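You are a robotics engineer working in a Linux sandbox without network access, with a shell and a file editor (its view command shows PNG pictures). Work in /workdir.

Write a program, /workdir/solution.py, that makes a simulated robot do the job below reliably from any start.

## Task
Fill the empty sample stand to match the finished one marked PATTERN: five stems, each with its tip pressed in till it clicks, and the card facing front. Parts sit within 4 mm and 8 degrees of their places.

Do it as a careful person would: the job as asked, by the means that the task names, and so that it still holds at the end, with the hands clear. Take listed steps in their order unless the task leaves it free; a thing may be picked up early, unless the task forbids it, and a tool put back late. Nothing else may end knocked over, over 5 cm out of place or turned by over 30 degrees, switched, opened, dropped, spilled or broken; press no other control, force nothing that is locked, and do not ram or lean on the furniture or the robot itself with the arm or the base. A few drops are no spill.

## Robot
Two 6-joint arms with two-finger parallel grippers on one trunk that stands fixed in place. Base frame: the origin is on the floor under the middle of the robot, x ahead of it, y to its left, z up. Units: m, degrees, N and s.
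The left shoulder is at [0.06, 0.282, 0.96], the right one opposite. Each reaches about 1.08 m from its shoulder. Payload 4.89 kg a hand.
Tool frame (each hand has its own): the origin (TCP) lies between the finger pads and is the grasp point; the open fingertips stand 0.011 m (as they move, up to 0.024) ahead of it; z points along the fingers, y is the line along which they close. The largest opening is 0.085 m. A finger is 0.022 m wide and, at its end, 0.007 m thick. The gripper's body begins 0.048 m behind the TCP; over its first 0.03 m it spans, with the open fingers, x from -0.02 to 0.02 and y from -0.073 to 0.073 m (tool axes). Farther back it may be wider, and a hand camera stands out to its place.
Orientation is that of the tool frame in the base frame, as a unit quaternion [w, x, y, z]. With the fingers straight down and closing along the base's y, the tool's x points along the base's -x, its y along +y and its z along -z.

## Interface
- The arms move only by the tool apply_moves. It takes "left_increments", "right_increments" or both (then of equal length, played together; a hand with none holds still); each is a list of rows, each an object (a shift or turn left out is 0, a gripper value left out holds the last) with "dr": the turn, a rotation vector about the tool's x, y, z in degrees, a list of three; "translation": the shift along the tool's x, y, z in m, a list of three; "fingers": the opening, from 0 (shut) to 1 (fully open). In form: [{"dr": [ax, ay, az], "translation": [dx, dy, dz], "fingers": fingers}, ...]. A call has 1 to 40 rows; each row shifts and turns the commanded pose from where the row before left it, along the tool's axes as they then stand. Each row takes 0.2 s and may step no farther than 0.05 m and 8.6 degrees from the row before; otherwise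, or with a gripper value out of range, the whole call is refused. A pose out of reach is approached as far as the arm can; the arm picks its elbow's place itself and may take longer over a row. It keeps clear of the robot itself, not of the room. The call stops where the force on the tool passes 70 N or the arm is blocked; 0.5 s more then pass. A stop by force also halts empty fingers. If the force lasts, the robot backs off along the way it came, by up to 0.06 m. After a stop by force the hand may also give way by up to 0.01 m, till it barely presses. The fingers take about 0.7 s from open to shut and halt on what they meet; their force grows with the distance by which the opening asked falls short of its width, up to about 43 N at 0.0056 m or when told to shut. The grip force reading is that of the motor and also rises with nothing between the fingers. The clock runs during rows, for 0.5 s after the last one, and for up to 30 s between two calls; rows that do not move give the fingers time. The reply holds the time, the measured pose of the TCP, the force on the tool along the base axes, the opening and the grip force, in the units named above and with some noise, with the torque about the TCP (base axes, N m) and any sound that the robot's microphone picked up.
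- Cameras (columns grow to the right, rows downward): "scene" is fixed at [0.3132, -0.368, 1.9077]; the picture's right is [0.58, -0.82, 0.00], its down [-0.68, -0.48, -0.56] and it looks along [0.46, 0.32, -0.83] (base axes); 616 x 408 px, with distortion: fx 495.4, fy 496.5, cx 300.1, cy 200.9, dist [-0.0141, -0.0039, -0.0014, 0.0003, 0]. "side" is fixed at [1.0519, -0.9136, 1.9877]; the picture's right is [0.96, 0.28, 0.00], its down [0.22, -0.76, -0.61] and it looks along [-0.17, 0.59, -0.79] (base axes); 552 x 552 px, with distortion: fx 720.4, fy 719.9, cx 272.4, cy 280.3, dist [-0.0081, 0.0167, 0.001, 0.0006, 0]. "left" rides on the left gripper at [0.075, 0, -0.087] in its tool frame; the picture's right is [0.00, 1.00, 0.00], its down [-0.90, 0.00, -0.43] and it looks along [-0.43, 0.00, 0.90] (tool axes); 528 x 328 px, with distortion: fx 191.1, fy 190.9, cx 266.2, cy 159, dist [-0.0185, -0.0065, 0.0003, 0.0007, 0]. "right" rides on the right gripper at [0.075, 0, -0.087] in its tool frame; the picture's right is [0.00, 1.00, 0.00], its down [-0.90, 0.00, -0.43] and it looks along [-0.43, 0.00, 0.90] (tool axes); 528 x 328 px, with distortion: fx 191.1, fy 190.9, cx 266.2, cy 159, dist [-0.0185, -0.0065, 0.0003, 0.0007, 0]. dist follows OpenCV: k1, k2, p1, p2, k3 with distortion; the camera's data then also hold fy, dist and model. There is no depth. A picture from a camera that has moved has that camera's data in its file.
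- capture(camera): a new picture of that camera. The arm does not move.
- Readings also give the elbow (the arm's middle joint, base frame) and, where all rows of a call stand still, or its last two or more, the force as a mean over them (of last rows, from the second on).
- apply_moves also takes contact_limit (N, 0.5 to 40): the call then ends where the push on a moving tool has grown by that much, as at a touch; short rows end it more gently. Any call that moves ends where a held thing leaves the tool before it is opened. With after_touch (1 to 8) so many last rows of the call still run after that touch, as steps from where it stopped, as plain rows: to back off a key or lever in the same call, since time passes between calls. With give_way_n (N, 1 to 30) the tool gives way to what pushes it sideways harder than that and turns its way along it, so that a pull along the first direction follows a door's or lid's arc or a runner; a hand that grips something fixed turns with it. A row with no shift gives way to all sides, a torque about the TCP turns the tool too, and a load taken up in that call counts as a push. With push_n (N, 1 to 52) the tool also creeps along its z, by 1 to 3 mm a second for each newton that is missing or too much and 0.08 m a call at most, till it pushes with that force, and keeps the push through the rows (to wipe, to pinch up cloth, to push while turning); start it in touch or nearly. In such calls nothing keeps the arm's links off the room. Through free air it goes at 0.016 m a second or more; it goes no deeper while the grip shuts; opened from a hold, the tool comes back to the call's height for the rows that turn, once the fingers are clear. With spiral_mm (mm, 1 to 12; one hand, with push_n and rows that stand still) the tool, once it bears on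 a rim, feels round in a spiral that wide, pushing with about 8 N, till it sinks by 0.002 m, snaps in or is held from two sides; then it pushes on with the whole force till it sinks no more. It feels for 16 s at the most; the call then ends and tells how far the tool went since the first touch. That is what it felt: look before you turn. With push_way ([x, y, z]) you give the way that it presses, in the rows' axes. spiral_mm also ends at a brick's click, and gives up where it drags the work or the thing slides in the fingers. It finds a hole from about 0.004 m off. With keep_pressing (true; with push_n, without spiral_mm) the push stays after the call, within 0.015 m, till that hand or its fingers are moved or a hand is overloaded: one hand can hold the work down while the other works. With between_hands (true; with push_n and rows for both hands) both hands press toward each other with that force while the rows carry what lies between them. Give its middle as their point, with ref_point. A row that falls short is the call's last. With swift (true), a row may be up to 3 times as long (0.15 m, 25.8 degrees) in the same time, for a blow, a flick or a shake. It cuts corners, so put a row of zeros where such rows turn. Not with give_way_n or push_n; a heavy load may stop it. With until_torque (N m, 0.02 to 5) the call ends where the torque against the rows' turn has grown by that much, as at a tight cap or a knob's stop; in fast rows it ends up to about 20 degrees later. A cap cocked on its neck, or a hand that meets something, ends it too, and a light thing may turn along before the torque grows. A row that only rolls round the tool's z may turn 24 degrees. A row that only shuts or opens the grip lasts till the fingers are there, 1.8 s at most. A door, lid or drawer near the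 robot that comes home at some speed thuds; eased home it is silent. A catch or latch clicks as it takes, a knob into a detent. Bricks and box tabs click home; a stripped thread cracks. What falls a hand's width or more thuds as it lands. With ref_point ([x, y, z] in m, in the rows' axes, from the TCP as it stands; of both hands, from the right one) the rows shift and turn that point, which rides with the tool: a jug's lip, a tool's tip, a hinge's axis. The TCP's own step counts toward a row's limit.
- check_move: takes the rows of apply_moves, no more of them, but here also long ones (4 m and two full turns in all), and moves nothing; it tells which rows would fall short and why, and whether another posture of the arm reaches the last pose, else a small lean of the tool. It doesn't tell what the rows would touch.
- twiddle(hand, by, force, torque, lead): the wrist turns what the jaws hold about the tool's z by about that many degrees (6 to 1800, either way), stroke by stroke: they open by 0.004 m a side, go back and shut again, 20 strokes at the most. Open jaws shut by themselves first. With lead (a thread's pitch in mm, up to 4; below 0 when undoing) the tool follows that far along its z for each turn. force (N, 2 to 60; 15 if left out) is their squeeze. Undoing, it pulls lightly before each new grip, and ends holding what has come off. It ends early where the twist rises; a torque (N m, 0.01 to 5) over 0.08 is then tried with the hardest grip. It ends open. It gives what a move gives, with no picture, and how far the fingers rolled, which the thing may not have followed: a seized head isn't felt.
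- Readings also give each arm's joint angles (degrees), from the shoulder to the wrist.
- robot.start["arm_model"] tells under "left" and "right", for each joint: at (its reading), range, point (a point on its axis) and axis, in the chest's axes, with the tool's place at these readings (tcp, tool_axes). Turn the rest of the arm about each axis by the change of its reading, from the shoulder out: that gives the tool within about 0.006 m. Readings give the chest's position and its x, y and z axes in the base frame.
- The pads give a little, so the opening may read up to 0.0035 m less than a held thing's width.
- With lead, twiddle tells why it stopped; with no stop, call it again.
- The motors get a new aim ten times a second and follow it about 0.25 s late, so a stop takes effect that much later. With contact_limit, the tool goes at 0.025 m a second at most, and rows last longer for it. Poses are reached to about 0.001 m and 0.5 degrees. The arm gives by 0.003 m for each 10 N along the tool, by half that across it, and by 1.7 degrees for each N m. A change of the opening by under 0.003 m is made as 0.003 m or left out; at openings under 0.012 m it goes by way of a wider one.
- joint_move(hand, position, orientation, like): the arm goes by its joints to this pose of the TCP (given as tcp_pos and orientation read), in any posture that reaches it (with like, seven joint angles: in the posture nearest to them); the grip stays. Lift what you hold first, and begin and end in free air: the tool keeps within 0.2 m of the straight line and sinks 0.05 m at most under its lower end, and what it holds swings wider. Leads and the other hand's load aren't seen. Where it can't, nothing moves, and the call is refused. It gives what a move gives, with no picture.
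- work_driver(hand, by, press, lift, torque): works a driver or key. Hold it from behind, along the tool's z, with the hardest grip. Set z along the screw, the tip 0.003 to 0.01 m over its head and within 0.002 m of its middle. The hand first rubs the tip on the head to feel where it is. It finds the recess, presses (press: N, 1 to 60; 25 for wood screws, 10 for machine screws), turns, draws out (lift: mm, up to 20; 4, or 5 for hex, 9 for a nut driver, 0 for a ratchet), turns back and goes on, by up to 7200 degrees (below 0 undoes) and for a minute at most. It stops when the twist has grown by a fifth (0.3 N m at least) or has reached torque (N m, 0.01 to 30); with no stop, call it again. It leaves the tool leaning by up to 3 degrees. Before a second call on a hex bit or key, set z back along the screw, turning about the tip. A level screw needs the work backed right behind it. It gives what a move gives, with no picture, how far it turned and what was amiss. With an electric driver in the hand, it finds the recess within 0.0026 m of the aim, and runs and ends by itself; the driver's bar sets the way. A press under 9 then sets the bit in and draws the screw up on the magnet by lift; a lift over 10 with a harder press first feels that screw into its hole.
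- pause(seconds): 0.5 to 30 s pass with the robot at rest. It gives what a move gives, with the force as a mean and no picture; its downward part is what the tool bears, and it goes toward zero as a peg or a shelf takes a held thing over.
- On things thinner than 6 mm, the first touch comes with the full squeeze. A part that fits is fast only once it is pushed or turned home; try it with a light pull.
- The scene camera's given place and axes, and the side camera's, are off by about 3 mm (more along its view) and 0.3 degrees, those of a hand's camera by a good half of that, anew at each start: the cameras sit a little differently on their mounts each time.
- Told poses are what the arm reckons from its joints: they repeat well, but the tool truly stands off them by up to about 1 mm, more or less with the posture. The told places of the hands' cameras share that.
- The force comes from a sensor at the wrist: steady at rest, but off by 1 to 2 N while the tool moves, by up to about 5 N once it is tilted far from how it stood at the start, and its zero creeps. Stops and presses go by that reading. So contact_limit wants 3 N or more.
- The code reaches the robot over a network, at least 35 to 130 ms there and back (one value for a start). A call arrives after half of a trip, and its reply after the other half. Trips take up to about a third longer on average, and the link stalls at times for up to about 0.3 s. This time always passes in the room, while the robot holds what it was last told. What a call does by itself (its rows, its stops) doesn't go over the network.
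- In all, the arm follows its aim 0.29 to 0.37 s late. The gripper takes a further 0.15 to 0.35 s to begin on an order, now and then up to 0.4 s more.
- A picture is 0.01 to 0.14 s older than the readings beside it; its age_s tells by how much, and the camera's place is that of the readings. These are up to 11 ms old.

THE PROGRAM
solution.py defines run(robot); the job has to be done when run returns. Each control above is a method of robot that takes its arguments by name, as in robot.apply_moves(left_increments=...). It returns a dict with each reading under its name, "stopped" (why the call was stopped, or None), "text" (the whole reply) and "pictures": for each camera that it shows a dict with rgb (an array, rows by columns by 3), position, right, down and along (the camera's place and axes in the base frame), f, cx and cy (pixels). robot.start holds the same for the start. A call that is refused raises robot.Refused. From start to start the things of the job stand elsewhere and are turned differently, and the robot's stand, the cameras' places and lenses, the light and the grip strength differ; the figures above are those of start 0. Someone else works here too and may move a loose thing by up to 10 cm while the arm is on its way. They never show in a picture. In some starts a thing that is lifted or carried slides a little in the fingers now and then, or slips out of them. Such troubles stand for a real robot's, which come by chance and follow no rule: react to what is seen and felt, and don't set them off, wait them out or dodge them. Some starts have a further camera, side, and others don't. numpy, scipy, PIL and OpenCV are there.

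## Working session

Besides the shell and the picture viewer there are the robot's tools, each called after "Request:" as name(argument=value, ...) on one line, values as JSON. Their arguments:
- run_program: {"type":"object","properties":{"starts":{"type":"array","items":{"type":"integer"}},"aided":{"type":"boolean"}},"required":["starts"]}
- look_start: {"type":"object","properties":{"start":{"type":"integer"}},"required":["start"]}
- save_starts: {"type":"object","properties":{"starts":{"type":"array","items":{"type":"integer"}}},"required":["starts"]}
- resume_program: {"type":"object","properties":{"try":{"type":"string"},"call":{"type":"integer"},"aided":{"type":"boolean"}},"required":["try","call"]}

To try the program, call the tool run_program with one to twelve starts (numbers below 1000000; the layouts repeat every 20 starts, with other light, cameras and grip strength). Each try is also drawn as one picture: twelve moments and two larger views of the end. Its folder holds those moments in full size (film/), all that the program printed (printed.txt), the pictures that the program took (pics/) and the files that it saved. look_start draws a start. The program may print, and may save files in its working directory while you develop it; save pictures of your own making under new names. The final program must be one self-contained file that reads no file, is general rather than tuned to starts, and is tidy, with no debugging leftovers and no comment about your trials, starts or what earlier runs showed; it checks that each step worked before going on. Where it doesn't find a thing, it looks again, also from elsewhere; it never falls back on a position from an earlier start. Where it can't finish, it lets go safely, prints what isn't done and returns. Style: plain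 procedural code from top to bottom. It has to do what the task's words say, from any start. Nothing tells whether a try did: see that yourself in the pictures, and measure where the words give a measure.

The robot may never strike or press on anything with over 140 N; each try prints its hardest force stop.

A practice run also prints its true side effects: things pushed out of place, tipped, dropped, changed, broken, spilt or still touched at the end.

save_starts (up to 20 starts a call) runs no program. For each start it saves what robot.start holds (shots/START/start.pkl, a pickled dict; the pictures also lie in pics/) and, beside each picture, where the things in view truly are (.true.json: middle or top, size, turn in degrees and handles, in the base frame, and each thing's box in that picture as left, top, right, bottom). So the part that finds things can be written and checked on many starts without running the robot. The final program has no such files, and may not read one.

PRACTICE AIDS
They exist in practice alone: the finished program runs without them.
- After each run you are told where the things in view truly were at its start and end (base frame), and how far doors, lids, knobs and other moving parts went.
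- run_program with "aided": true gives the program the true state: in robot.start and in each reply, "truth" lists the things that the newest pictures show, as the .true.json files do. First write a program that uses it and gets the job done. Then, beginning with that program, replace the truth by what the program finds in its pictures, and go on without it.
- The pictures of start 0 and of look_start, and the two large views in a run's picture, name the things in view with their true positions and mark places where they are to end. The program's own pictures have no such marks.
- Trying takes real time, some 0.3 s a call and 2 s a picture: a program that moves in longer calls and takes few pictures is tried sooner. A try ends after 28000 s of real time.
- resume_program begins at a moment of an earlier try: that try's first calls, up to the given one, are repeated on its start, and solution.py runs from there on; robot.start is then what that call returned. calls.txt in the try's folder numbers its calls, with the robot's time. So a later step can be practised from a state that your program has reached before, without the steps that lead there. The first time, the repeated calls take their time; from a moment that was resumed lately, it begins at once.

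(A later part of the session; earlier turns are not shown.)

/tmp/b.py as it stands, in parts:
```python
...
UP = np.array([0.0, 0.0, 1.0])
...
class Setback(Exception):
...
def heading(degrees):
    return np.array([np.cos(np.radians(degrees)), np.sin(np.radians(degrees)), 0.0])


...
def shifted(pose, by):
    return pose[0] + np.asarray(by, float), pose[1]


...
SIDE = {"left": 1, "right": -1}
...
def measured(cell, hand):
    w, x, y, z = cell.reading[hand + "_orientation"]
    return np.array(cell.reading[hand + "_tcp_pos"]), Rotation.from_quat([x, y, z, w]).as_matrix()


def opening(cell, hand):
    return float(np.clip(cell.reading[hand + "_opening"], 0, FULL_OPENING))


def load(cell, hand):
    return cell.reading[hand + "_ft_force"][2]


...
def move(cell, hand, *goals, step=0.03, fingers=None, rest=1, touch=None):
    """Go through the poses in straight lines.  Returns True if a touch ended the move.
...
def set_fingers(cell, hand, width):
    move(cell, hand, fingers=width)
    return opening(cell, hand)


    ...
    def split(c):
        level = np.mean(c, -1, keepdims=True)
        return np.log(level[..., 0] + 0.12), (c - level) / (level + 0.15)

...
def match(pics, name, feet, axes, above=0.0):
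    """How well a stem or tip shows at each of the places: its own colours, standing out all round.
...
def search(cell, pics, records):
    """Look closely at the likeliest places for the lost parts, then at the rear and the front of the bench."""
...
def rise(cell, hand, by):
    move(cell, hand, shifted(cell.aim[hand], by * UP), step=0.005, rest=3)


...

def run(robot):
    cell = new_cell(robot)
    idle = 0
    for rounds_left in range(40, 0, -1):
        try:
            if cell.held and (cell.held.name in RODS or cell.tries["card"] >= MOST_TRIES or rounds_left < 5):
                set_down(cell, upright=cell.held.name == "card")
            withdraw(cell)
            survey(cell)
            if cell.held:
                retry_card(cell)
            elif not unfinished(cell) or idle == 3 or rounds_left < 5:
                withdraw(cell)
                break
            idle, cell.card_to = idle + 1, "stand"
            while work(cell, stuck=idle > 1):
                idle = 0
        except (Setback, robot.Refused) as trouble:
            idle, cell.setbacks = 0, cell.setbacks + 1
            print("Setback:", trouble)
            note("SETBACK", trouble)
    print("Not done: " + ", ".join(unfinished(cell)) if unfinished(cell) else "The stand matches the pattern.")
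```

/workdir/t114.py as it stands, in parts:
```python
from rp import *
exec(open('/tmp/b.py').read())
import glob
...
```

View /workdir/v/a.png

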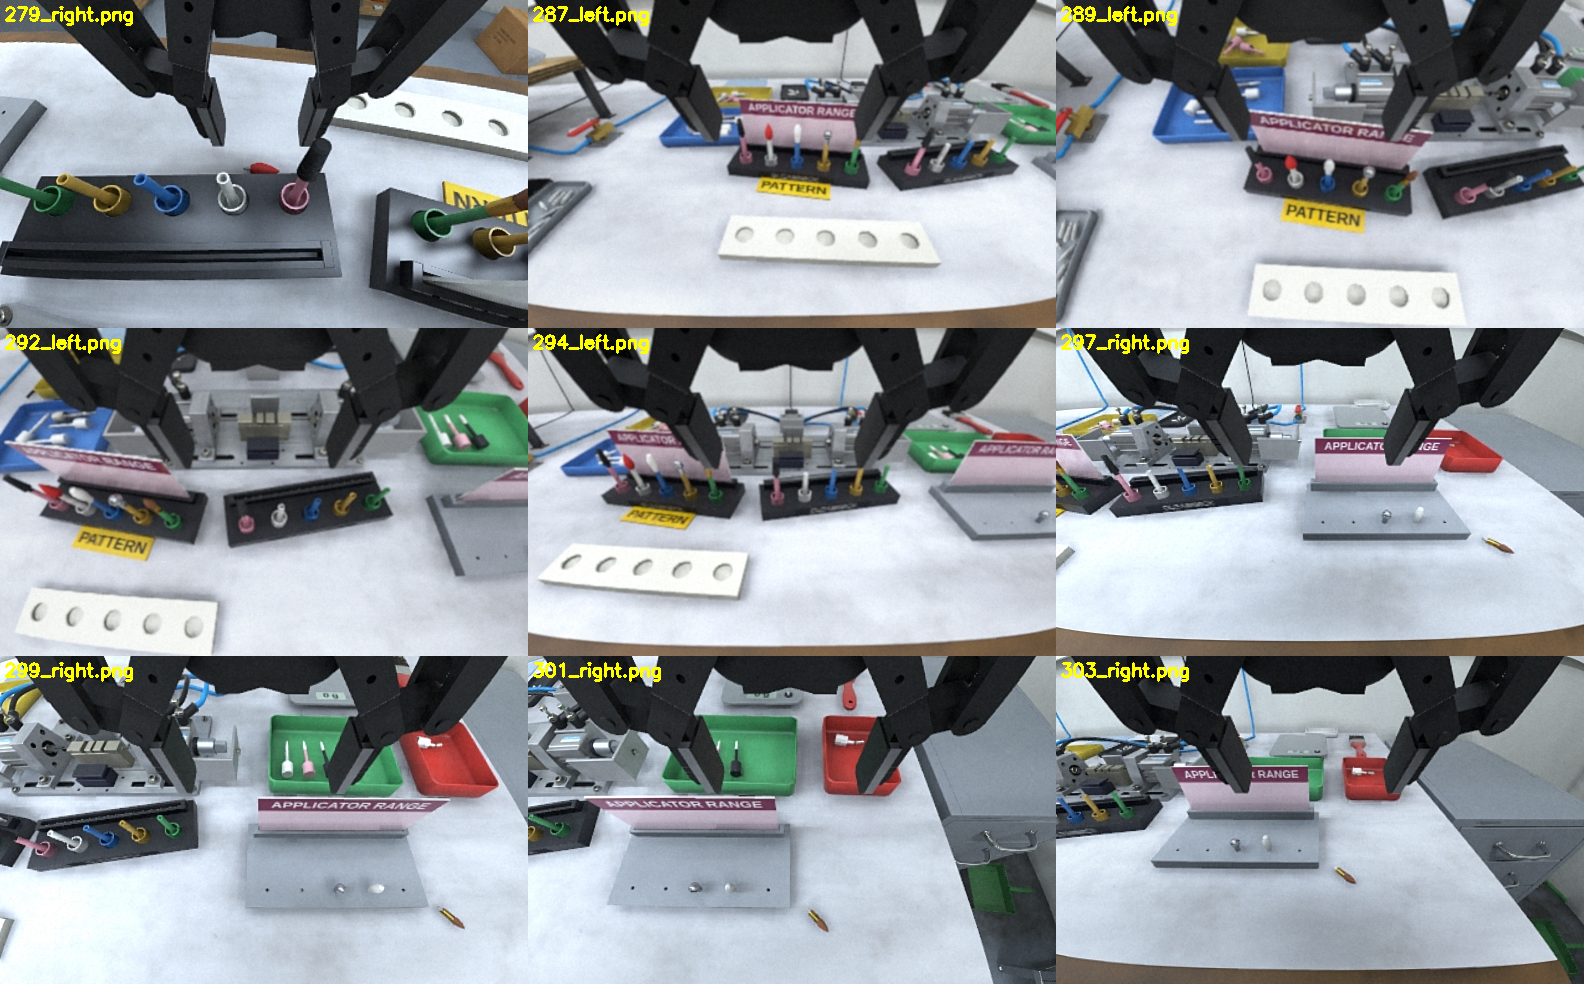

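```bash
cd /workdir && f=runs/057_start1033; n=$(ls $f/pics | grep png | grep -v '^000' | sort -n | grep -n '^279_' | cut -d: -f1); echo $n; grep capture $f/calls.txt | sed -n "${n}p"; c=$(grep capture $f/calls.txt | sed -n "${n}p" | cut -d' ' -f1); sed -n "$((c-3)),$((c+9))p" $f/calls.txt; cat mk.sh; cat x0.py | head -80; grep -n -A22 '^STEMS' final_v2.py; grep -n -B3 -A25 '^def rod' final_v2.py | head -90
```

```text
78
240 510.2 s capture
237 496.9 s capture
238 508.1 s apply_moves
239 510.1 s apply_moves
240 510.2 s capture
241 512.9 s apply_moves
242 515.4 s apply_moves
243 517.5 s apply_moves
244 519.0 s apply_moves
245 520.5 s apply_moves
246 527.4 s apply_moves
247 531.3 s apply_moves
248 531.4 s capture
249 533.7 s apply_moves
cd /workdir; cat src/p1.py src/p2.py src/p3.py src/p4.py src/p5.py src/dev.py > solution.py; python3 -c "import ast;ast.parse(open(\"solution.py\").read())"; wc -l solution.py
def note(*a): pass
T={}; h='right'
def grab(r):
    t=r.get('truth') or []
    for x in (t.get('things') if isinstance(t,dict) else t): T[x['name']]=x
def show(cell,tag):
    grab(cell.reading); a,b=T['large flocked tip'],T['tip board']
    rel=local((np.array(b['centre']),turn(UP,b['yaw']+90)),a['centre'])*1000-[-35,-84,9]
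    print(tag,cell.reading[h+'_tcp_pos'],cell.reading[h+'_ft_force'],round(opening(cell,h)*1000,1),cell.reading.get('heard') or '','| rel',rel.round(0),a['tilt'],'| board',b['centre'],b['tilt'],b['yaw'])
def begin(robot):
    cell=SimpleNamespace(robot=robot,reading=robot.start,aim={},held=None,clicked=False); cell.aim[h]=measured(cell,h)
    grab(robot.capture(camera='right')); move(cell,h); show(cell,'start'); return cell
def go(cell,by,step=0.001):
    move(cell,h,shifted(cell.aim[h],np.array(by)/1000),step=step,rest=2); show(cell,'go %s'%(by,))
def rock(cell,v,below=0.0):
    p,axes=cell.aim[h]; c=carry(cell.aim[h],[0,0,0.018])-below*UP
    move(cell,h,*((c+turn(v,s)@(p-c),turn(v,s)@axes) for s in (1/3,2/3,1)),rest=2); show(cell,'rock %s'%(v,))
def hole():
    b=T['tip board']; return carry((np.array(b['centre']),turn(UP,b['yaw']+90)),[-.035,-.084,0])*[1,1,0]
def regrip(cell,az,off=(0,0),tilt=40,lift=True):
    set_fingers(cell,h,0.024)
    sin,cos=np.sin(np.radians(tilt)),np.cos(np.radians(tilt)); room=0.778-0.764-0.0015
    deep=np.clip((room-0.011*sin)/cos,0.004,0.007); bp=[max(0.011-(room-deep*cos)/sin,-0.002),0,0.024-deep]
    axes=tool(az,tilt); pose=hole()+[off[0]/1000,off[1]/1000,0.778]-axes@bp,axes
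    move(cell,h,shifted(cell.aim[h],0.03*UP),shifted(pose,0.03*UP),pose,step=0.008,rest=2)
    set_fingers(cell,h,0); show(cell,'grip az %d off %s'%(az,off))
    if lift:
        go(cell,[0,0,5],0.003); free=T['tip board']['centre'][2]<0.7655; go(cell,[0,0,-4.5],0.003); return free
def jiggle(cell,rows,tag,**k):
    cell.reading=cell.robot.apply_moves(right_increments=rows,**k); cell.aim[h]=measured(cell,h) if cell.reading['stopped'] else cell.aim[h]
    show(cell,tag+' tipz %s %s'%(T['large flocked tip']['centre'][2],cell.reading['stopped'] or ''))
def sh(cell,v): return {'translation':(np.array(v)/1000@cell.aim[h][1]).round(4).tolist()}
def wag(cell,az,amp):
    p,axes=cell.aim[h]; c=carry(cell.aim[h],[0,0,0.018])*[1,1,0]+0.762*UP; v=heading(az)
    for angles in ([1/3,2/3,1],[2/3,1/3,0,-1/3,-2/3,-1],[-2/3,-1/3,0]):
        move(cell,h,*((c+turn(v,s*amp)@(p-c),turn(v,s*amp)@axes) for s in angles),rest=1); show(cell,'wag %d'%(amp*angles[-1]))
def coax(cell,az,off=(0,0),tilt=40,push=14):
    set_fingers(cell,h,0.024)
    sin,cos=np.sin(np.radians(tilt)),np.cos(np.radians(tilt)); room=0.778-0.764-0.0015
    deep=np.clip((room-0.011*sin)/cos,0.004,0.007); bp=[max(0.011-(room-deep*cos)/sin,-0.002),0,0.024-deep]
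    axes=tool(az,tilt); pose=hole()+[off[0]/1000,off[1]/1000,0.778]-axes@bp,axes
    move(cell,h,shifted(cell.aim[h],0.03*UP),shifted(pose,0.03*UP),pose,step=0.008,rest=2)
    free=load(cell,h)
    for _ in range(12):
        if press_down2(cell,free)>push: break
    show(cell,'pressing az %d'%az); set_fingers(cell,h,0); show(cell,'shut'); set_fingers(cell,h,0.024); show(cell,'open')
    move(cell,h,pose,step=0.002); show(cell,'up'); set_fingers(cell,h,0)
    go(cell,[0,0,5],0.003); ok=load(cell,h)>free-2; go(cell,[0,0,-4.5],0.003); return ok
def press_down2(cell,free):
    move(cell,h,shifted(cell.aim[h],-0.0012*UP),rest=2); return load(cell,h)-free
def steady(cell,x,y,push):
    g='left'; cell.aim[g]=measured(cell,g); axes=tool(-45,40); pts=hand_points(0.0)@axes.T; low=pts[pts[:,2].argmin()]
    pose=np.array([x,y,0.764])-axes@[0,0,0.024]*[1,1,0]-low[2]*UP,axes
    travel(cell,g,shifted(pose,0.02*UP),0); feel_down(cell,g,0.026); free=load(cell,g)-3
    for _ in range(20):
        move(cell,g,shifted(cell.aim[g],-0.002*UP),rest=2)
        if load(cell,g)-free>push: break
    print('left',cell.reading['left_tcp_pos'],cell.reading['left_ft_force']); show(cell,'held')
def claw(cell,az,t0=12,t1=48,bx=-0.004):
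    set_fingers(cell,h,0.024); tip=np.array(T['large flocked tip']['centre'])*[1,1,0]
    axes=tool(az,t0); s,c=np.sin(np.radians(t0)),np.cos(np.radians(t0))
    d=(0.0135-(0.011-bx)*s)/c; pose=tip+[0,0,0.778]-axes@[bx,0,0.024-d],axes
    move(cell,h,shifted(cell.aim[h],0.03*UP),shifted(pose,0.03*UP),pose,step=0.008,rest=2); show(cell,'at')
    set_fingers(cell,h,0); show(cell,'shut'); corner=carry(pose,[0.011,0,0.024])
    for t in np.arange(t0+6,t1+1,6):
        axes=tool(az,t); mid=corner+0*UP
        bulge=carry((corner-axes@[0.011,0,0.024],axes),[bx,0,0.024-d])
        p=corner-axes@[0.011,0,0.024]+(tip-bulge)*[1,1,0]-0.0012*UP*(t-t0)/(t1-t0)
        move(cell,h,(p,axes),rest=2); show(cell,'tilt %d tipz %s torque %s'%(t,T['large flocked tip']['centre'][2],cell.reading['right_wrist_torque']))
    go(cell,[0,0,5],0.003); go(cell,[0,0,-4.5],0.003)
610:STEMS = {name + " stem": rod(44, 92, (colour, (0, 9), (19, 9)), (colour, (19, 3.2), (54, 3.2)))
611-         for name, colour in dict(pink=PINK, white=WHITE, blue=BLUE, gold=GOLD, green=GREEN).items()}
612-TIPS = {
613-    "lip brush": rod(16, 87, SHANK, (BRASS, (6, 3.5), (19, 3.7)),
614-                     (BROWN, (19, 3.7), (23, 4.5), (27, 4.2), (31, 2.8), (36, 0.4))),
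615-    "mascara brush": rod(18, 94, SHANK, (SOOT, (6, 3), (11, 3)), (SOOT, (11, 4.5), (36, 3))),
616-    "silicone tip": rod(14, 104, SHANK, (RED, (6, 3), (9, 5.2), (12, 6), (17, 5.7), (24, 3.4), (31, 0.5))),
617-    "flocked tip": rod(20, 91, SHANK, (FLOCK, (6, 3), (18, 4.8), (22, 4.8), (27, 3.8), (31, 2), (32, 0.8))),
618-    "steel ball tip": rod(20, 77, SHANK, (STEEL, (6, 3), (14, 3)),
619-                          (STEEL, *[(20 - 6 * np.cos(a), 6 * np.sin(a)) for a in np.linspace(0.1, 3.1, 12)])),
620-}
621-RODS = {**STEMS, **TIPS}
622-
623-SOCKETS = block([-14], np.arange(2, -3, -1) * 42, [8])
624-STEM_HOLES = block([0], np.arange(2, -3, -1) * 46, [7])
625-TIP_HOLES = block([-35], np.arange(2, -3, -1) * 42, [8])
626-TIP_SEAT, PROUD = 0.048 * UP, 0.004 * UP
627-STAND_SLOT, BOARD_SLOT = np.array([0.022, 0, 0.019]), np.array([0.04, 0, 0.014])
628-
629-CARD = block((-1, -0.9), span(95, 9.5), (0, 88))
630-LEANING_CARD = np.vstack([CARD, block((-5, 6), (-96, 96), [89])])
631-SHAPES = {"card": [CARD], **{name: part.bodies for name, part in RODS.items()}}
632-LABEL = block((-72, -36), (-60, 60), [0])
593-STEEL, FLOCK, SOOT = (0.5, 0.51, 0.51), (0.72, 0.72, 0.69), (0.11, 0.11, 0.11)
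594-
595-
596:def rod(grip, lie, *pieces):
597-    """A round part made of pieces (colour, (height, radius), ...), measured from its foot.
598-
599-    grip is the height at which it is held, lie the angle of its axis when it lies on its side."""
600-    rings = np.array([(h / 1000, np.interp(h, *np.transpose(profile)) / 1000, *colour)
601-                      for colour, *profile in pieces
602-                      for h in np.arange(profile[0][0] + 0.75, profile[-1][0], 1.5)])
603-    heights, radii = rings[:, 0], rings[:, 1]
604-    return SimpleNamespace(bodies=[lathe(*profile) for _, *profile in pieces], heights=heights, radii=radii,
605-                           colours=rings[:, 2:], length=pieces[-1][-1][0] / 1000, grip=grip / 1000, lie=lie,
606-                           rest=max(radii * np.sin(np.radians(lie)) - heights * np.cos(np.radians(lie))))
607-
608-
609-SHANK = (WHITE, (0, 1.0), (0.8, 1.5), (6, 1.5))
610-STEMS = {name + " stem": rod(44, 92, (colour, (0, 9), (19, 9)), (colour, (19, 3.2), (54, 3.2)))
611-         for name, colour in dict(pink=PINK, white=WHITE, blue=BLUE, gold=GOLD, green=GREEN).items()}
612-TIPS = {
613-    "lip brush": rod(16, 87, SHANK, (BRASS, (6, 3.5), (19, 3.7)),
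614-                     (BROWN, (19, 3.7), (23, 4.5), (27, 4.2), (31, 2.8), (36, 0.4))),
615-    "mascara brush": rod(18, 94, SHANK, (SOOT, (6, 3), (11, 3)), (SOOT, (11, 4.5), (36, 3))),
616-    "silicone tip": rod(14, 104, SHANK, (RED, (6, 3), (9, 5.2), (12, 6), (17, 5.7), (24, 3.4), (31, 0.5))),
617-    "flocked tip": rod(20, 91, SHANK, (FLOCK, (6, 3), (18, 4.8), (22, 4.8), (27, 3.8), (31, 2), (32, 0.8))),
618-    "steel ball tip": rod(20, 77, SHANK, (STEEL, (6, 3), (14, 3)),
619-                          (STEEL, *[(20 - 6 * np.cos(a), 6 * np.sin(a)) for a in np.linspace(0.1, 3.1, 12)])),
620-}
621-RODS = {**STEMS, **TIPS}
--
720-
721-# ---------------------------------------------------------------- finding stems and tips
722-
723:def rod_bodies(name, foot, axis):
724-    return [carry((foot, turn(swing(UP, axis))), body) for body in RODS[name].bodies]
725-
726-
727-def place(foot, axis=UP, score=1.0, nest=None):
728-    """Where a stem or tip is; nest is the number of the hole in which it stands, if any."""
729-    return SimpleNamespace(foot=foot, axis=axis, score=score, nest=nest)
730-
731-
732-def middle_of(name, found):
733-    return found.foot + found.axis * RODS[name].length / 2
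734-
735-
736-def lean_of(found):
737-    return np.degrees(np.arccos(np.clip(found.axis[2], -1, 1)))
738-
739-
740-def direction(headings, leans):
741-    headings, leans = np.radians(np.broadcast_arrays(headings, leans))
742-    return np.stack([np.cos(headings) * np.sin(leans), np.sin(headings) * np.sin(leans), np.cos(leans)], -1)
743-
744-
745-def match(pics, name, feet, axes, above=0.0):
746-    """How well a stem or tip shows at each of the places: its own colours, standing out all round.
747-
748-    Only what is more than "above" from its foot counts."""
```

```bash
cd /workdir && python3 - <<'E'
s=open('final_v2.py').read()
open('/tmp/b.py','w').write(s[:s.index('def run(robot):')])
E
cat > y0.py <<'E'
T={}
def grab(r):
    t=r.get('truth') or []
    for x in (t.get('things') if isinstance(t,dict) else t): T[x['name']]=x
def show(cell,tag,h='right',names=('silicone tip','empty sample stand')):
    grab(cell.reading)
    print(tag,cell.reading[h+'_tcp_pos'],cell.reading[h+'_ft_force'],round(opening(cell,h)*1000,1),cell.reading.get('heard') or '',*[(T[n]['centre'],T[n]['yaw'],T[n].get('tilt')) for n in names if n in T])
def begin(robot):
    cell=SimpleNamespace(robot=robot,reading=robot.start,aim={},held=None,clicked=False)
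    for h in SIDE: cell.aim[h]=measured(cell,h)
    grab(robot.capture(camera='right')); return cell
E
cat > y1.py <<'E'
def run(robot):
    cell=begin(robot); show(cell,'start'); print(cell.aim['right'][1].round(2))
    move(cell,'right'); show(cell,'rest')
    try: set_fingers(cell,'right',0)
    except Setback as e: print(e)
    print(cell.reading['text']); show(cell,'shut')
    robot.capture(camera='right')
E
cat /tmp/b.py y0.py y1.py > solution.py
```

```text
(no output)
```

Request:
resume_program(try="057_start1033", call=244, aided=true)

```text
start 1033: the program ran to its end; ended at 522 s after 4 calls; force stops 0; side effects: head silicone is still touched; picture: runs/058_start1033/film.png
truly, at the start (base frame, m): empty sample stand middle [0.803, -0.083, 0.765], turned -79.0 degrees; header card middle [0.806, -0.38, 0.808], turned -90.0 degrees; pink sample stem middle [0.667, 0.096, 0.784], turned -93.0 degrees; white sample stem middle [0.675, 0.234, 0.784], turned -93.0 degrees; blue sample stem middle [0.665, 0.05, 0.784], turned -93.0 degrees; gold sample stem middle [0.672, 0.188, 0.784], turned -93.0 degrees; green sample stem middle [0.67, 0.142, 0.784], turned -93.0 degrees; mascara brush middle [0.609, -0.273, 0.754], turned 154.0 degrees; silicone tip middle [0.646, -0.533, 0.756], turned -129.0 degrees; large flocked tip middle [0.731, -0.422, 0.774], turned -90.0 degrees; steel ball tip middle [0.731, -0.38, 0.771], turned -90.0 degrees; lip brush middle [0.698, -0.523, 0.754], turned -40.0 degrees; stem board middle [0.67, 0.142, 0.756], turned -93.0 degrees; pattern stand middle [0.793, 0.171, 0.803], turned -99.0 degrees; tip board middle [0.766, -0.38, 0.765], turned -90.0 degrees; flocked tip middle [0.654,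 0.507, 0.757], turned -71.0 degrees
truly, at the end (base frame, m): empty sample stand middle [0.804, -0.085, 0.765], turned -80.0 degrees; header card middle [0.806, -0.38, 0.808], turned -90.0 degrees; pink sample stem middle [0.776, -0.005, 0.785], turned -125.0 degrees; white sample stem middle [0.784, -0.047, 0.785], turned -97.0 degrees; blue sample stem middle [0.791, -0.088, 0.785], turned -98.0 degrees; gold sample stem middle [0.797, -0.129, 0.785], turned -97.0 degrees; green sample stem middle [0.804, -0.171, 0.785], turned -98.0 degrees; mascara brush middle [0.776, -0.005, 0.824], turned -150.0 degrees; silicone tip middle [0.751, -0.029, 0.765], turned 120.0 degrees; large flocked tip middle [0.731, -0.422, 0.774], turned -90.0 degrees; steel ball tip middle [0.731, -0.38, 0.771], turned -90.0 degrees; lip brush middle [0.698, -0.523, 0.754], turned -40.0 degrees; right press trigger middle [0.898, -0.027, 0.785], slid to -0.0 (shut 0.0, open 0.003); stem board middle [0.67, 0.142, 0.756], turned -93.0 degrees; staking pin middle [0.935, 0.039, 0.796], slid to -0.0 (shut 0.0, open 0.006); pattern stand middle [0.793, 0.171, 0.803], turned -99.0 degrees
truly, parts that move: right press trigger slides from 0 (shut) to 3 (open) mm: -0 at the start, -0 to -0 on the way, -0 at the end; staking pin slides from 0 (shut) to 6 (open) mm: -0 at the start, -0 to -0 on the way, -0 at the end
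start [0.7418, -0.0347, 0.7737] [-0.1, 0.0, 0.4] 38.2  ([0.75, -0.032, 0.756], 161.0, 103) ([0.804, -0.085, 0.765], -80.0, 0)
[[ 0.99  0.13 -0.  ]
 [ 0.13 -0.99  0.  ]
 [ 0.   -0.   -1.  ]]
rest [0.7418, -0.0347, 0.7736] [0.0, 0.2, 0.3] 38.2  ([0.75, -0.032, 0.756], 161.0, 103) ([0.804, -0.085, 0.765], -80.0, 0)
time_s: 521.4
left_tcp_pos: [0.4498, 0.5005, 1.0011]
left_orientation: [0.001, 0.002, 1.0, 0.002]
left_ft_force: [0.4, 0.3, -1.0]
left_mean force: [0.45, 0.32, -1.0]
left_wrist_torque: [-0.05, 0.06, 0.01]
left_opening: 0.0853
left_gripper_force: 0.1
left_joint angles: [-31.2, -12.9, 0.0, 122.5, 109.9, 90.1, -31.4]
left_elbow: [-0.0171, 0.3649, 1.3741]
right_tcp_pos: [0.7426, -0.0316, 0.7825]
right_orientation: [-0.007, 0.998, 0.066, 0.006]
right_ft_force: [-1.7, 5.8, 15.8]
right_mean force: [-0.92, 2.96, 8.0]
right_wrist_torque: [0.26, -0.14, 0.05]
right_opening: 0.0112
right_gripper_force: 37.3
right_joint angles: [19.6, 51.7, 0.0, 69.1, 121.5, 89.4, -168.0]
right_elbow: [0.372, -0.301, 1.2229]
right joints allow a turn about the tool's z of: [340.0, 0.0]
chest position: [-0.0004, 0.0002, 0.9599]
chest axes: [[1.0, 0.0, 0.0004], [0.0, 1.0, -0.0001], [-0.0004, 0.0001, 1.0]]
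shut [0.7426, -0.0316, 0.7825] [-1.7, 5.8, 15.8] 11.2  ([0.751, -0.029, 0.764], 120.0, 160) ([0.804, -0.085, 0.765], -80.0, 0)
```

```bash
cd /workdir && cat > y1.py <<'E'
def run(robot):
    cell=begin(robot); h='right'; show(cell,'start'); p0=cell.aim[h]
    for w in (0.032,0.0285,0.025):
        set_fingers(cell,h,w); show(cell,'w %s f %s'%(w,cell.reading['right_gripper_force']))
        if cell.reading['right_gripper_force']>12: break
    move(cell,h,shifted(cell.aim[h],0.002*UP),step=0.002); show(cell,'up')
    move(cell,h,shifted(cell.aim[h],-0.025*heading(10)),step=0.005); show(cell,'out')
    rise(cell,h,0.02); show(cell,'up f %s'%cell.reading['right_gripper_force'])
    robot.capture(camera='right')
E
cat /tmp/b.py y0.py y1.py > solution.py; grep -n -A6 '^STAND_BOXES' final_v2.py; grep -l -i endwise runs/*/notes.txt | head -40; cat src/dev.py | head -120
```

```text
634:STAND_BOXES = [((-35, 35), (-110, 110), 19.5), ((14, 30), (-101.5, 101.5), 31)]
635-BOXES = {"pattern": STAND_BOXES, "stand": STAND_BOXES, "stem board": [((-25, 25), (-115, 115), 12)],
636-         "tip board": [((-55, 55), (-110, 110), 14), ((32, 48), (-101.5, 101.5), 30)]}
637-
638-
639-def rim(x, y, z):
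640-    """Points round the front and the ends of a rectangle."""


# ================= development wrapper
import sys,pickle,time,traceback
NOTES=[]; SKETCH=[]
def _f(x):
    if isinstance(x,(float,np.floating)): return '%.3f'%x if abs(x)<1 else '%.1f'%x
    if isinstance(x,(list,tuple,np.ndarray)): return '['+' '.join(_f(v) for v in x)+']'
    return str(x)
def note(*a): NOTES.append('%d '%(len(REC.log)-1)+' '.join(_f(x) for x in a))
_note=note
def note(*a):
    _note(*a)
    if a[0]=='SETBACK' and sum('SETBACK' in n for n in NOTES)>=SETBACKS: raise Enough
def draw(tag,pics,model,at): pass
LIMIT=1100; SETBACKS=12; DROP=0; CARDDROP=0
def slim(d):
    if not isinstance(d,dict): return d
    return {**d,'text':d.get('text','')[-300:],'pictures':{c:{k:v for k,v in p.items() if k!='rgb'} for c,p in (d.get('pictures') or {}).items()}}
class Enough(BaseException): pass
class Rec:
    Refused=None
    def __init__(s,r):
        s.r=r; s.Refused=r.Refused; s.log=[]; s.truth={}; s.held=None; s.dropped=[]; s.rng=np.random.default_rng(int(r.start["pictures"]["left"]["rgb"].sum())); s.start=s.strip(r.start); s.log.append(('start',{},r.start))
    def strip(s,d):
        t=d.get('truth')
        if t:
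            for x in (t.get('things') if isinstance(t,dict) else t): s.truth[x['name']]=x
        return {k:v for k,v in d.items() if k!='truth'}
    def call(s,n,k):
        if type(s.r).__name__=='Fake' or n!='apply_moves' or not(DROP or CARDDROP): return getattr(s.r,n)(**k)
        held=sys._getframe(2).f_locals['cell'].held; key=[a for a in k if a.endswith('increments')][0]
        if held is not s.held:
            s.held=held; s.wait=-1
            if held and s.rng.random()<(CARDDROP if held.name=='card' else DROP)*0.5**s.dropped.count(held.name): s.wait=s.rng.choice([1,3,4,4,4,4,4,5,6,7])
        if held and key.startswith(held.hand) and len(k)==1 and not any('fingers' in r for r in k[key]):
            s.wait-=1
            if s.wait==-1:
                s.dropped.append(held.name); note('INJECT',held.name); m=s.rng.integers(1,len(k[key])+1)
                d=s.r.apply_moves(**{key:k[key][:m]+[{'fingers':0.3}]+[{}]*(2 if m<36 else 0)} if m<40 else {key:[{'fingers':0.3}]})
                d=s.r.apply_moves(**{key:[{'fingers':0},{}]}); return {**d,'stopped':'injected'}
        return s.r.apply_moves(**k)
    def __getattr__(s,n):
        def f(**k):
            if len(s.log)>LIMIT: raise Enough
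            try: d=s.call(n,k)
            except s.Refused as e:
                s.log.append((n,k,str(e))); raise
            s.log.append((n,k,d))
            if d.get('heard') and d['heard']!='snap': note('HEARD',d['heard'])
            return s.strip(d)
        return f
WALL=0; WALLED=[]; _put=put
def put(cell):
    name,hand=cell.held.name,cell.held.hand
    if not WALL or name=='card' or name in WALLED or REC.rng.random()>(WALL if name in TIPS else 0): return _put(cell)
    WALLED.append(name); rng=REC.rng; st=on_bench(cell.spots['stand']); prisms=obstacles(cell); grip=cell.held.grip
    thing=carry(grip,np.vstack(SHAPES[name])); shape=np.vstack([hand_points(0.012),thing])
    for k in range(400):
        point=carry(st,[-0.035-RODS[name].length/2-0.008-k/8000,rng.uniform(-.1,.1),0]); az=rng.uniform(-180,180)
        axis=tool(az,0)@grip[1][:,2]; axes=turn(swing(axis,direction(bearing(axis),RODS[name].lie)))@tool(az,0)
        if name in TIPS: axes=tool(cell.spots['stand'][2],rng.uniform(0,50),rng.choice([-1,1])*rng.uniform(25,45)) if k%2 else tool(az,0); axis=axes@grip[1][:,2]
        middle=axes@(thing.min(0)+thing.max(0))/2; pose=point-np.r_[middle[:2],(shape@axes[2]).min()],axes
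        if abs(np.sin(np.radians(bearing(axis)-cell.spots['stand'][2])))>0.5 and axis[2]<0.9 and min(clearance(hand,pose,hand_points(0.03),prisms),distance(carry(pose,thing),prisms).min())>0.006: break
    else: return _put(cell)
    park(cell,OTHER[hand]); travel(cell,hand,shifted(pose,0.03*UP),prisms=prisms); feel_down(cell,hand,0.028); release(cell); rise(cell,hand,0.03)
    if not travel(cell,hand,(point+0.1*UP,tool(cell.spots['stand'][2],0)),0.008): raise Setback('WALL no reach')
    take(cell,hand)
    t=[v for k,v in REC.truth.items() if k.split()[0]==name.split()[0] and ('sample' in k or name in TIPS) and name!='flocked tip' or k=='large '+name][0]; c=local(st,t['centre'])
    a=(carry(st,[c[0]-0.032,c[1]+rng.uniform(-.008,.008),0.0262]),tool(cell.spots['stand'][2],0))
    if clearance(hand,a,hand_points(0.008),prisms)>0.002:
        travel(cell,hand,a); b=local(st,a[0]); b[0]=-0.035-0.011-2*RODS[name].radii.max()-0.001
        move(cell,hand,(carry(st,b),a[1]),step=0.003,touch=3); move(cell,hand,shifted(cell.aim[hand],-0.004*st[1][:,0])); rise(cell,hand,0.03)
    raise Setback('WALL '+name)
SKEW=0; SKEWED=[]; _leave=leave_in
def leave_in(cell,goal):
    if not SKEW or cell.held.name!='card': return _leave(cell,goal)
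    hand=cell.held.hand; rng=REC.rng
    if len(SKEWED)%3:
        by=rng.choice([-1,1])*rng.uniform(.002,.006); note('INJECT skew',by*1000)
        rise(cell,hand,0.014); move(cell,hand,shifted(cell.aim[hand],by*goal[1][:,1])); feel_down(cell,hand,0.012)
    SKEWED.append(1); _leave(cell,goal)
    if len(SKEWED)<SKEW: cell.card_level=False; cell.tries['card']=len(SKEWED)%2
_run=run
def run(robot):
    global REC
    REC=Rec(robot); t=time.time(); c=time.process_time()
    try: _run(REC)
    except Enough: pass
    except Exception: note(traceback.format_exc()); raise
    finally:
        note('END real',time.time()-t,'cpu',time.process_time()-c,'sim',[d['time_s'] for n,k,d in REC.log if isinstance(d,dict) and 'time_s' in d][-1])
        if type(robot).__name__!='Fake': pickle.dump([(n,k,slim(d)) for n,k,d in REC.log],open('log.pkl','wb')); open('notes.txt','w').write('\n'.join(NOTES)+'\n')
```

Request:
resume_program(try="057_start1033", call=244, aided=true)

```text
start 1033: the program crashed; ended at 522 s after 4 calls; force stops 0; side effects: none; picture: runs/059_start1033/film.png
truly, at the start (base frame, m): empty sample stand middle [0.803, -0.083, 0.765], turned -79.0 degrees; header card middle [0.806, -0.38, 0.808], turned -90.0 degrees; pink sample stem middle [0.667, 0.096, 0.784], turned -93.0 degrees; white sample stem middle [0.675, 0.234, 0.784], turned -93.0 degrees; blue sample stem middle [0.665, 0.05, 0.784], turned -93.0 degrees; gold sample stem middle [0.672, 0.188, 0.784], turned -93.0 degrees; green sample stem middle [0.67, 0.142, 0.784], turned -93.0 degrees; mascara brush middle [0.609, -0.273, 0.754], turned 154.0 degrees; silicone tip middle [0.646, -0.533, 0.756], turned -129.0 degrees; large flocked tip middle [0.731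, -0.422, 0.774], turned -90.0 degrees; steel ball tip middle [0.731, -0.38, 0.771], turned -90.0 degrees; lip brush middle [0.698, -0.523, 0.754], turned -40.0 degrees; stem board middle [0.67, 0.142, 0.756], turned -93.0 degrees; pattern stand middle [0.793, 0.171, 0.803], turned -99.0 degrees; tip board middle [0.766, -0.38, 0.765], turned -90.0 degrees; flocked tip middle [0.654, 0.507, 0.757], turned -71.0 degrees
truly, at the end (base frame, m): empty sample stand middle [0.804, -0.085, 0.765], turned -80.0 degrees; header card middle [0.806, -0.38, 0.808], turned -90.0 degrees; pink sample stem middle [0.777, -0.005, 0.785], turned -125.0 degrees; white sample stem middle [0.784, -0.047, 0.785], turned -97.0 degrees; blue sample stem middle [0.791, -0.088, 0.785], turned -98.0 degrees; gold sample stem middle [0.797, -0.129, 0.785], turned -97.0 degrees; green sample stem middle [0.805, -0.171, 0.785], turned -99.0 degrees; mascara brush middle [0.777, -0.005, 0.824], turned -150.0 degrees; silicone tip middle [0.754, -0.037, 0.756], turned -180.0 degrees; large flocked tip middle [0.731, -0.422, 0.774], turned -90.0 degrees; steel ball tip middle [0.731, -0.38, 0.771], turned -90.0 degrees; lip brush middle [0.698, -0.523, 0.754], turned -40.0 degrees; right press trigger middle [0.898, -0.027, 0.785], slid to -0.0 (shut 0.0, open 0.003); stem board middle [0.67, 0.142, 0.756], turned -93.0 degrees; staking pin middle [0.935, 0.039, 0.796], slid to -0.0 (shut 0.0, open 0.006); pattern stand middle [0.793, 0.171, 0.803], turned -99.0 degrees
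truly, parts that move: right press trigger slides from 0 (shut) to 3 (open) mm: -0 at the start, -0 to -0 on the way, -0 at the end; staking pin slides from 0 (shut) to 6 (open) mm: -0 at the start, -0 to -0 on the way, -0 at the end
start [0.7418, -0.0347, 0.7737] [-0.1, 0.0, 0.4] 38.2  ([0.75, -0.032, 0.756], 161.0, 103) ([0.804, -0.085, 0.765], -80.0, 0)
w 0.032 f 0.1 [0.7418, -0.0347, 0.7736] [0.2, 0.2, 0.1] 32.0  ([0.75, -0.032, 0.756], 160.0, 103) ([0.804, -0.085, 0.765], -80.0, 0)
w 0.0285 f 17.0 [0.7418, -0.0346, 0.7739] [-0.4, 0.5, 1.2] 29.2  ([0.75, -0.033, 0.756], 159.0, 104) ([0.804, -0.085, 0.765], -80.0, 0)
Traceback (most recent call last):
  File "solution.py", line 2135, in run
    move(cell,h,shifted(cell.aim[h],0.002*UP),step=0.002); show(cell,'up')
    ~~~~^^^^^^^^^^^^^^^^^^^^^^^^^^^^^^^^^^^^^^^^^^^^^^^^^
  File "solution.py", line 284, in move
    raise Setback(f"the {hand} hand's move was cut short: {stopped}")
<run_path>.Setback: the right hand's move was cut short: stopped in row 1 (right hand): the held thing left the tool; the commanded pose is now the measured one
```

```bash
cd /workdir && cp final_v2.py solution.py; grep -n 'note(' src/p4.py src/p5.py | cut -c1-220 | head -30; grep -h -i -E ' (rescue|grasp|GRIP)' runs/04*/notes.txt | head -5
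```

```text
src/p5.py:38:    note("first" if reach > 0.2 else "found", name, spot, score)
src/p5.py:67:        note("spot", name, cell.spots[name], 0, support)
src/p5.py:78:        note("pattern", [(name[:3], *found) for kind in kinds for name, found in kind.items()])
src/p5.py:147:        note("fits", len(pics), [(key[:3], fitted.score) for key, fitted in fits], name, middle_of(name, found), found.axis, found.nest)
src/p5.py:169:        note("suspects", [np.r_[score, point[:2]] for score, point in ranked[:6]])
src/p5.py:195:    note("card", list(shows.values()))
src/p5.py:199:    note("standing", [(name[:3], found.score) for name, found in standing.items()])
src/p5.py:230:    note("sight", name, found.score, (found.foot - old.foot) * 1000)
src/p5.py:242:    note("sight card", support, spot - old)
src/p5.py:296:    note("pick", name, hand, touched, short * 1000)
src/p5.py:302:    note("width", width * 1000)
src/p5.py:317:        note("lift", load(cell, plan.hand) - free, opening(cell, plan.hand) * 1000)
src/p5.py:384:    note("goal", name, score, _, numbers[:3] * 1000, numbers[3:6], numbers[6:] * 1000)
src/p5.py:414:        note("held", name, score)
src/p5.py:426:    note("held", name, score, _, local(planned, cell.held.grip[0]) * 1000,
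src/p5.py:486:    note("lower", touched, above_goal(cell, goal) * 1000)
src/p5.py:489:        note("spiral", cell.reading["stopped"], above_goal(cell, goal) * 1000)
src/p5.py:512:            note("press", push, above_goal(cell, goal) * 1000, cell.clicked)
src/p5.py:518:        note("rock", rock, load(cell, hand) - free, above_goal(cell, goal) * 1000, cell.clicked)
src/p5.py:535:        note("press", push, left * 1000, cell.clicked)
src/p5.py:558:        note("peck", OFFSETS[best, :2] * 1000)
src/p5.py:739:            note("SETBACK", trouble)
```

```bash
cd /workdir && cat > st1.py <<'E'
import glob,pickle,re,os,numpy as np
for f in sorted(glob.glob('runs/0[2-4]*/notes.txt')):
    d=os.path.dirname(f)
    if not os.path.exists(d+'/log.pkl'): continue
    L=None; lines=open(f).read().split('\n')
    for i,l in enumerate(lines):
        m=re.match(r'(\d+) pick (.*?) (left|right) (True|False) (\S+)',l)
        if not m or m[2]=='card': continue
        L=L or pickle.load(open(d+'/log.pkl','rb')); n=int(m[1]); r=L[n][2]
        if not isinstance(r,dict): continue
        w=r[m[3]+'_opening']
        if w>0.0335 :
            print(os.path.basename(d),n,m[2],'open %.0f z %.3f'%(w*1000,r[m[3]+'_tcp_pos'][2]),'|',' / '.join(x.split(' ',1)[1][:46] for x in lines[i+1:i+7] if re.search('width|SETB|HEARD',x)))
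E
python3 st1.py | tail -60
```

```text
032_start207 485 flocked tip open 38 z 0.774 | width 32.3
032_start207 507 flocked tip open 38 z 0.773 | width 32.3
032_start207 529 flocked tip open 38 z 0.775 | width 26.4
032_start207 551 flocked tip open 38 z 0.772 | width 0.000
032_start207 631 flocked tip open 38 z 0.775 | width 32.3
032_start207 674 flocked tip open 38 z 0.772 | width 32.3
032_start207 718 lip brush open 42 z 0.772 | width 35.6
032_start207 740 lip brush open 40 z 0.772 | width 8.4
032_start207 762 lip brush open 42 z 0.772 | width 34.8
032_start207 784 lip brush open 43 z 0.774 | width 7.3
032_start207 806 lip brush open 42 z 0.774 | width 36.1
032_start207 828 lip brush open 34 z 0.775 | width 8.4
032_start207 849 lip brush open 42 z 0.774 | width 35.6
032_start207 870 lip brush open 42 z 0.772 | width 36.1
033_start192 946 blue stem open 43 z 0.794 | width 0 / SETBACK the fingers did not get hold of the bl
033_start197 211 silicone tip open 38 z 0.772 | width 28.1
034_start208 220 mascara brush open 37 z 0.777 | width 9.9
034_start208 388 lip brush open 34 z 0.776 | width 6.9
034_start214 402 flocked tip open 38 z 0.793 | width 0.000 / SETBACK the fingers did not get hold of the fl
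034_start214 534 flocked tip open 38 z 0.793 | width 0.000 / SETBACK the fingers did not get hold of the fl
034_start214 991 flocked tip open 38 z 0.793 | width 0.000 / SETBACK the fingers did not get hold of the fl
034_start214 1031 flocked tip open 38 z 0.793 | width 0.000 / SETBACK the fingers did not get hold of the fl
034_start217 340 silicone tip open 38 z 0.772 | width 28.1
036_start238 183 mascara brush open 44 z 0.772 | width 35.9
036_start239 394 lip brush open 42 z 0.772 | width 36.1
036_start240 172 mascara brush open 37 z 0.778 | width 8.8
036_start241 214 mascara brush open 41 z 0.774 | width 10.1
036_start244 514 mascara brush open 43 z 0.839 | width 0 / SETBACK the fingers did not get hold of the ma
036_start244 606 mascara brush open 36 z 0.779 | width 0.000 / SETBACK the fingers did not get hold of the ma
036_start244 698 mascara brush open 43 z 0.847 | width 0 / SETBACK the fingers did not get hold of the ma
036_start244 787 mascara brush open 35 z 0.845 | width 0 / SETBACK the fingers did not get hold of the ma
037_start248 182 mascara brush open 37 z 0.776 | width 10.0
037_start257 260 silicone tip open 38 z 0.773 | width 28.8
038_start258 184 mascara brush open 43 z 0.771 | width 36.0
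038_start259 381 lip brush open 42 z 0.772 | width 36.0
038_start260 177 mascara brush open 43 z 0.772 | width 36.0
038_start261 209 mascara brush open 41 z 0.774 | width 9.6
039_start268 173 mascara brush open 37 z 0.776 | width 10.0
039_start270 432 mascara brush open 43 z 0.781 | width 0 / SETBACK the fingers did not get hold of the ma
039_start270 463 mascara brush open 44 z 0.775 | width 0.000 / SETBACK the fingers did not get hold of the ma
040_start272 118 white stem open 63 z 0.768 | width 22.5
040_start288 191 green stem open 64 z 0.768 | width 54.3
040_start288 259 mascara brush open 37 z 0.777 | width 9.9
040_start288 456 lip brush open 36 z 0.775 | width 8.4
041_start274 317 silicone tip open 36 z 0.773 | width 10.5
041_start274 414 flocked tip open 39 z 0.773 | width 32.0
041_start274 850 lip brush open 42 z 0.772 | width 35.7
041_start274 998 mascara brush open 44 z 0.772 | width 35.7
041_start275 219 mascara brush open 43 z 0.773 | width 35.9
041_start275 315 silicone tip open 36 z 0.773 | width 10.4
041_start275 430 flocked tip open 39 z 0.773 | width 31.8
041_start275 603 lip brush open 42 z 0.772 | width 35.9
042_start277 214 silicone tip open 37 z 0.773 | width 28.9
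042_start278 219 mascara brush open 43 z 0.773 | width 36.1
042_start279 332 lip brush open 42 z 0.772 | width 35.3
042_start280 169 mascara brush open 43 z 0.771 | width 35.9
042_start281 215 mascara brush open 41 z 0.775 | width 10.5
044_start1001 219 mascara brush open 37 z 0.775 | width 10.4
045_start297 205 silicone tip open 38 z 0.773 | width 28.1 / SETBACK the silicone tip slipped out of the fi
045_start301 213 mascara brush open 42 z 0.775 | width 10.1
```

```bash
cd /workdir && cat > y1.py <<'E'
def run(robot):
    cell=begin(robot); h='right'; show(cell,'start'); p0=cell.aim[h]
    a,o=heading(100),heading(190)
    move(cell,h,shifted(cell.aim[h],0.006*a),step=0.003); show(cell,'along')
    for k in range(7):
        move(cell,h,shifted(cell.aim[h],0.005*a+0.004*o),step=0.003); show(cell,'diag')
    rise(cell,h,0.04); show(cell,'up')
    robot.capture(camera='right')
E
cat /tmp/b.py y0.py y1.py > solution.py
```

```text
(no output)
```

Request:
resume_program(try="057_start1033", call=244, aided=true)

```text
start 1033: the program ran to its end; ended at 534 s after 11 calls; force stops 0; side effects: none; picture: runs/060_start1033/film.png
truly, at the start (base frame, m): empty sample stand middle [0.803, -0.083, 0.765], turned -79.0 degrees; header card middle [0.806, -0.38, 0.808], turned -90.0 degrees; pink sample stem middle [0.667, 0.096, 0.784], turned -93.0 degrees; white sample stem middle [0.675, 0.234, 0.784], turned -93.0 degrees; blue sample stem middle [0.665, 0.05, 0.784], turned -93.0 degrees; gold sample stem middle [0.672, 0.188, 0.784], turned -93.0 degrees; green sample stem middle [0.67, 0.142, 0.784], turned -93.0 degrees; mascara brush middle [0.609, -0.273, 0.754], turned 154.0 degrees; silicone tip middle [0.646, -0.533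, 0.756], turned -129.0 degrees; large flocked tip middle [0.731, -0.422, 0.774], turned -90.0 degrees; steel ball tip middle [0.731, -0.38, 0.771], turned -90.0 degrees; lip brush middle [0.698, -0.523, 0.754], turned -40.0 degrees; stem board middle [0.67, 0.142, 0.756], turned -93.0 degrees; pattern stand middle [0.793, 0.171, 0.803], turned -99.0 degrees; tip board middle [0.766, -0.38, 0.765], turned -90.0 degrees; flocked tip middle [0.654, 0.507, 0.757], turned -71.0 degrees
truly, at the end (base frame, m): empty sample stand middle [0.804, -0.085, 0.765], turned -80.0 degrees; header card middle [0.806, -0.38, 0.808], turned -90.0 degrees; pink sample stem middle [0.776, -0.005, 0.785], turned -125.0 degrees; white sample stem middle [0.784, -0.047, 0.785], turned -97.0 degrees; blue sample stem middle [0.791, -0.088, 0.785], turned -98.0 degrees; gold sample stem middle [0.797, -0.129, 0.785], turned -97.0 degrees; green sample stem middle [0.804, -0.171, 0.785], turned -98.0 degrees; mascara brush middle [0.776, -0.005, 0.824], turned -150.0 degrees; silicone tip middle [0.748, -0.026, 0.756], turned 154.0 degrees; large flocked tip middle [0.731, -0.422, 0.774], turned -90.0 degrees; steel ball tip middle [0.731, -0.38, 0.771], turned -90.0 degrees; lip brush middle [0.698, -0.523, 0.754], turned -40.0 degrees; stem board middle [0.67, 0.142, 0.756], turned -93.0 degrees; right press trigger middle [0.898, -0.027, 0.785], slid to -0.0 (shut 0.0, open 0.003); pattern stand middle [0.793, 0.171, 0.803], turned -99.0 degrees; staking pin middle [0.935, 0.039, 0.796], slid to -0.0 (shut 0.0, open 0.006)
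truly, parts that move: right press trigger slides from 0 (shut) to 3 (open) mm: -0 at the start, -0 to -0 on the way, -0 at the end; staking pin slides from 0 (shut) to 6 (open) mm: -0 at the start, -0 to -0 on the way, -0 at the end
start [0.7418, -0.0347, 0.7737] [-0.1, 0.0, 0.4] 38.2  ([0.75, -0.032, 0.756], 161.0, 103) ([0.804, -0.085, 0.765], -80.0, 0)
along [0.7405, -0.0289, 0.7737] [-0.2, 0.1, 0.0] 38.2  ([0.75, -0.031, 0.756], 161.0, 103) ([0.804, -0.085, 0.765], -80.0, 0)
diag [0.7356, -0.0246, 0.7735] [-0.2, 0.0, 0.2] 38.2  ([0.748, -0.026, 0.756], 154.0, 103) ([0.804, -0.085, 0.765], -80.0, 0)
diag [0.7311, -0.0204, 0.7734] [0.1, -0.1, 0.4] 38.2  ([0.748, -0.026, 0.756], 154.0, 103) ([0.804, -0.085, 0.765], -80.0, 0)
diag [0.7265, -0.0161, 0.7735] [-0.1, 0.0, 0.1] 38.2  ([0.748, -0.026, 0.756], 154.0, 103) ([0.804, -0.085, 0.765], -80.0, 0)
diag [0.7215, -0.0125, 0.7736] [0.2, -0.1, 0.3] 38.2  ([0.748, -0.026, 0.756], 154.0, 103) ([0.804, -0.085, 0.765], -80.0, 0)
diag [0.7167, -0.0082, 0.7738] [-0.4, 0.2, 0.5] 38.2  ([0.748, -0.026, 0.756], 154.0, 103) ([0.804, -0.085, 0.765], -80.0, 0)
diag [0.712, -0.0035, 0.7738] [-0.3, 0.2, -0.1] 38.2  ([0.748, -0.026, 0.756], 154.0, 103) ([0.804, -0.085, 0.765], -80.0, 0)
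diag [0.7073, 0.001, 0.7739] [0.0, -0.1, 0.1] 38.2  ([0.748, -0.026, 0.756], 154.0, 103) ([0.804, -0.085, 0.765], -80.0, 0)
up [0.7069, 0.0005, 0.814] [-0.4, 0.1, 0.0] 38.2  ([0.748, -0.026, 0.756], 154.0, 103) ([0.804, -0.085, 0.765], -80.0, 0)
```

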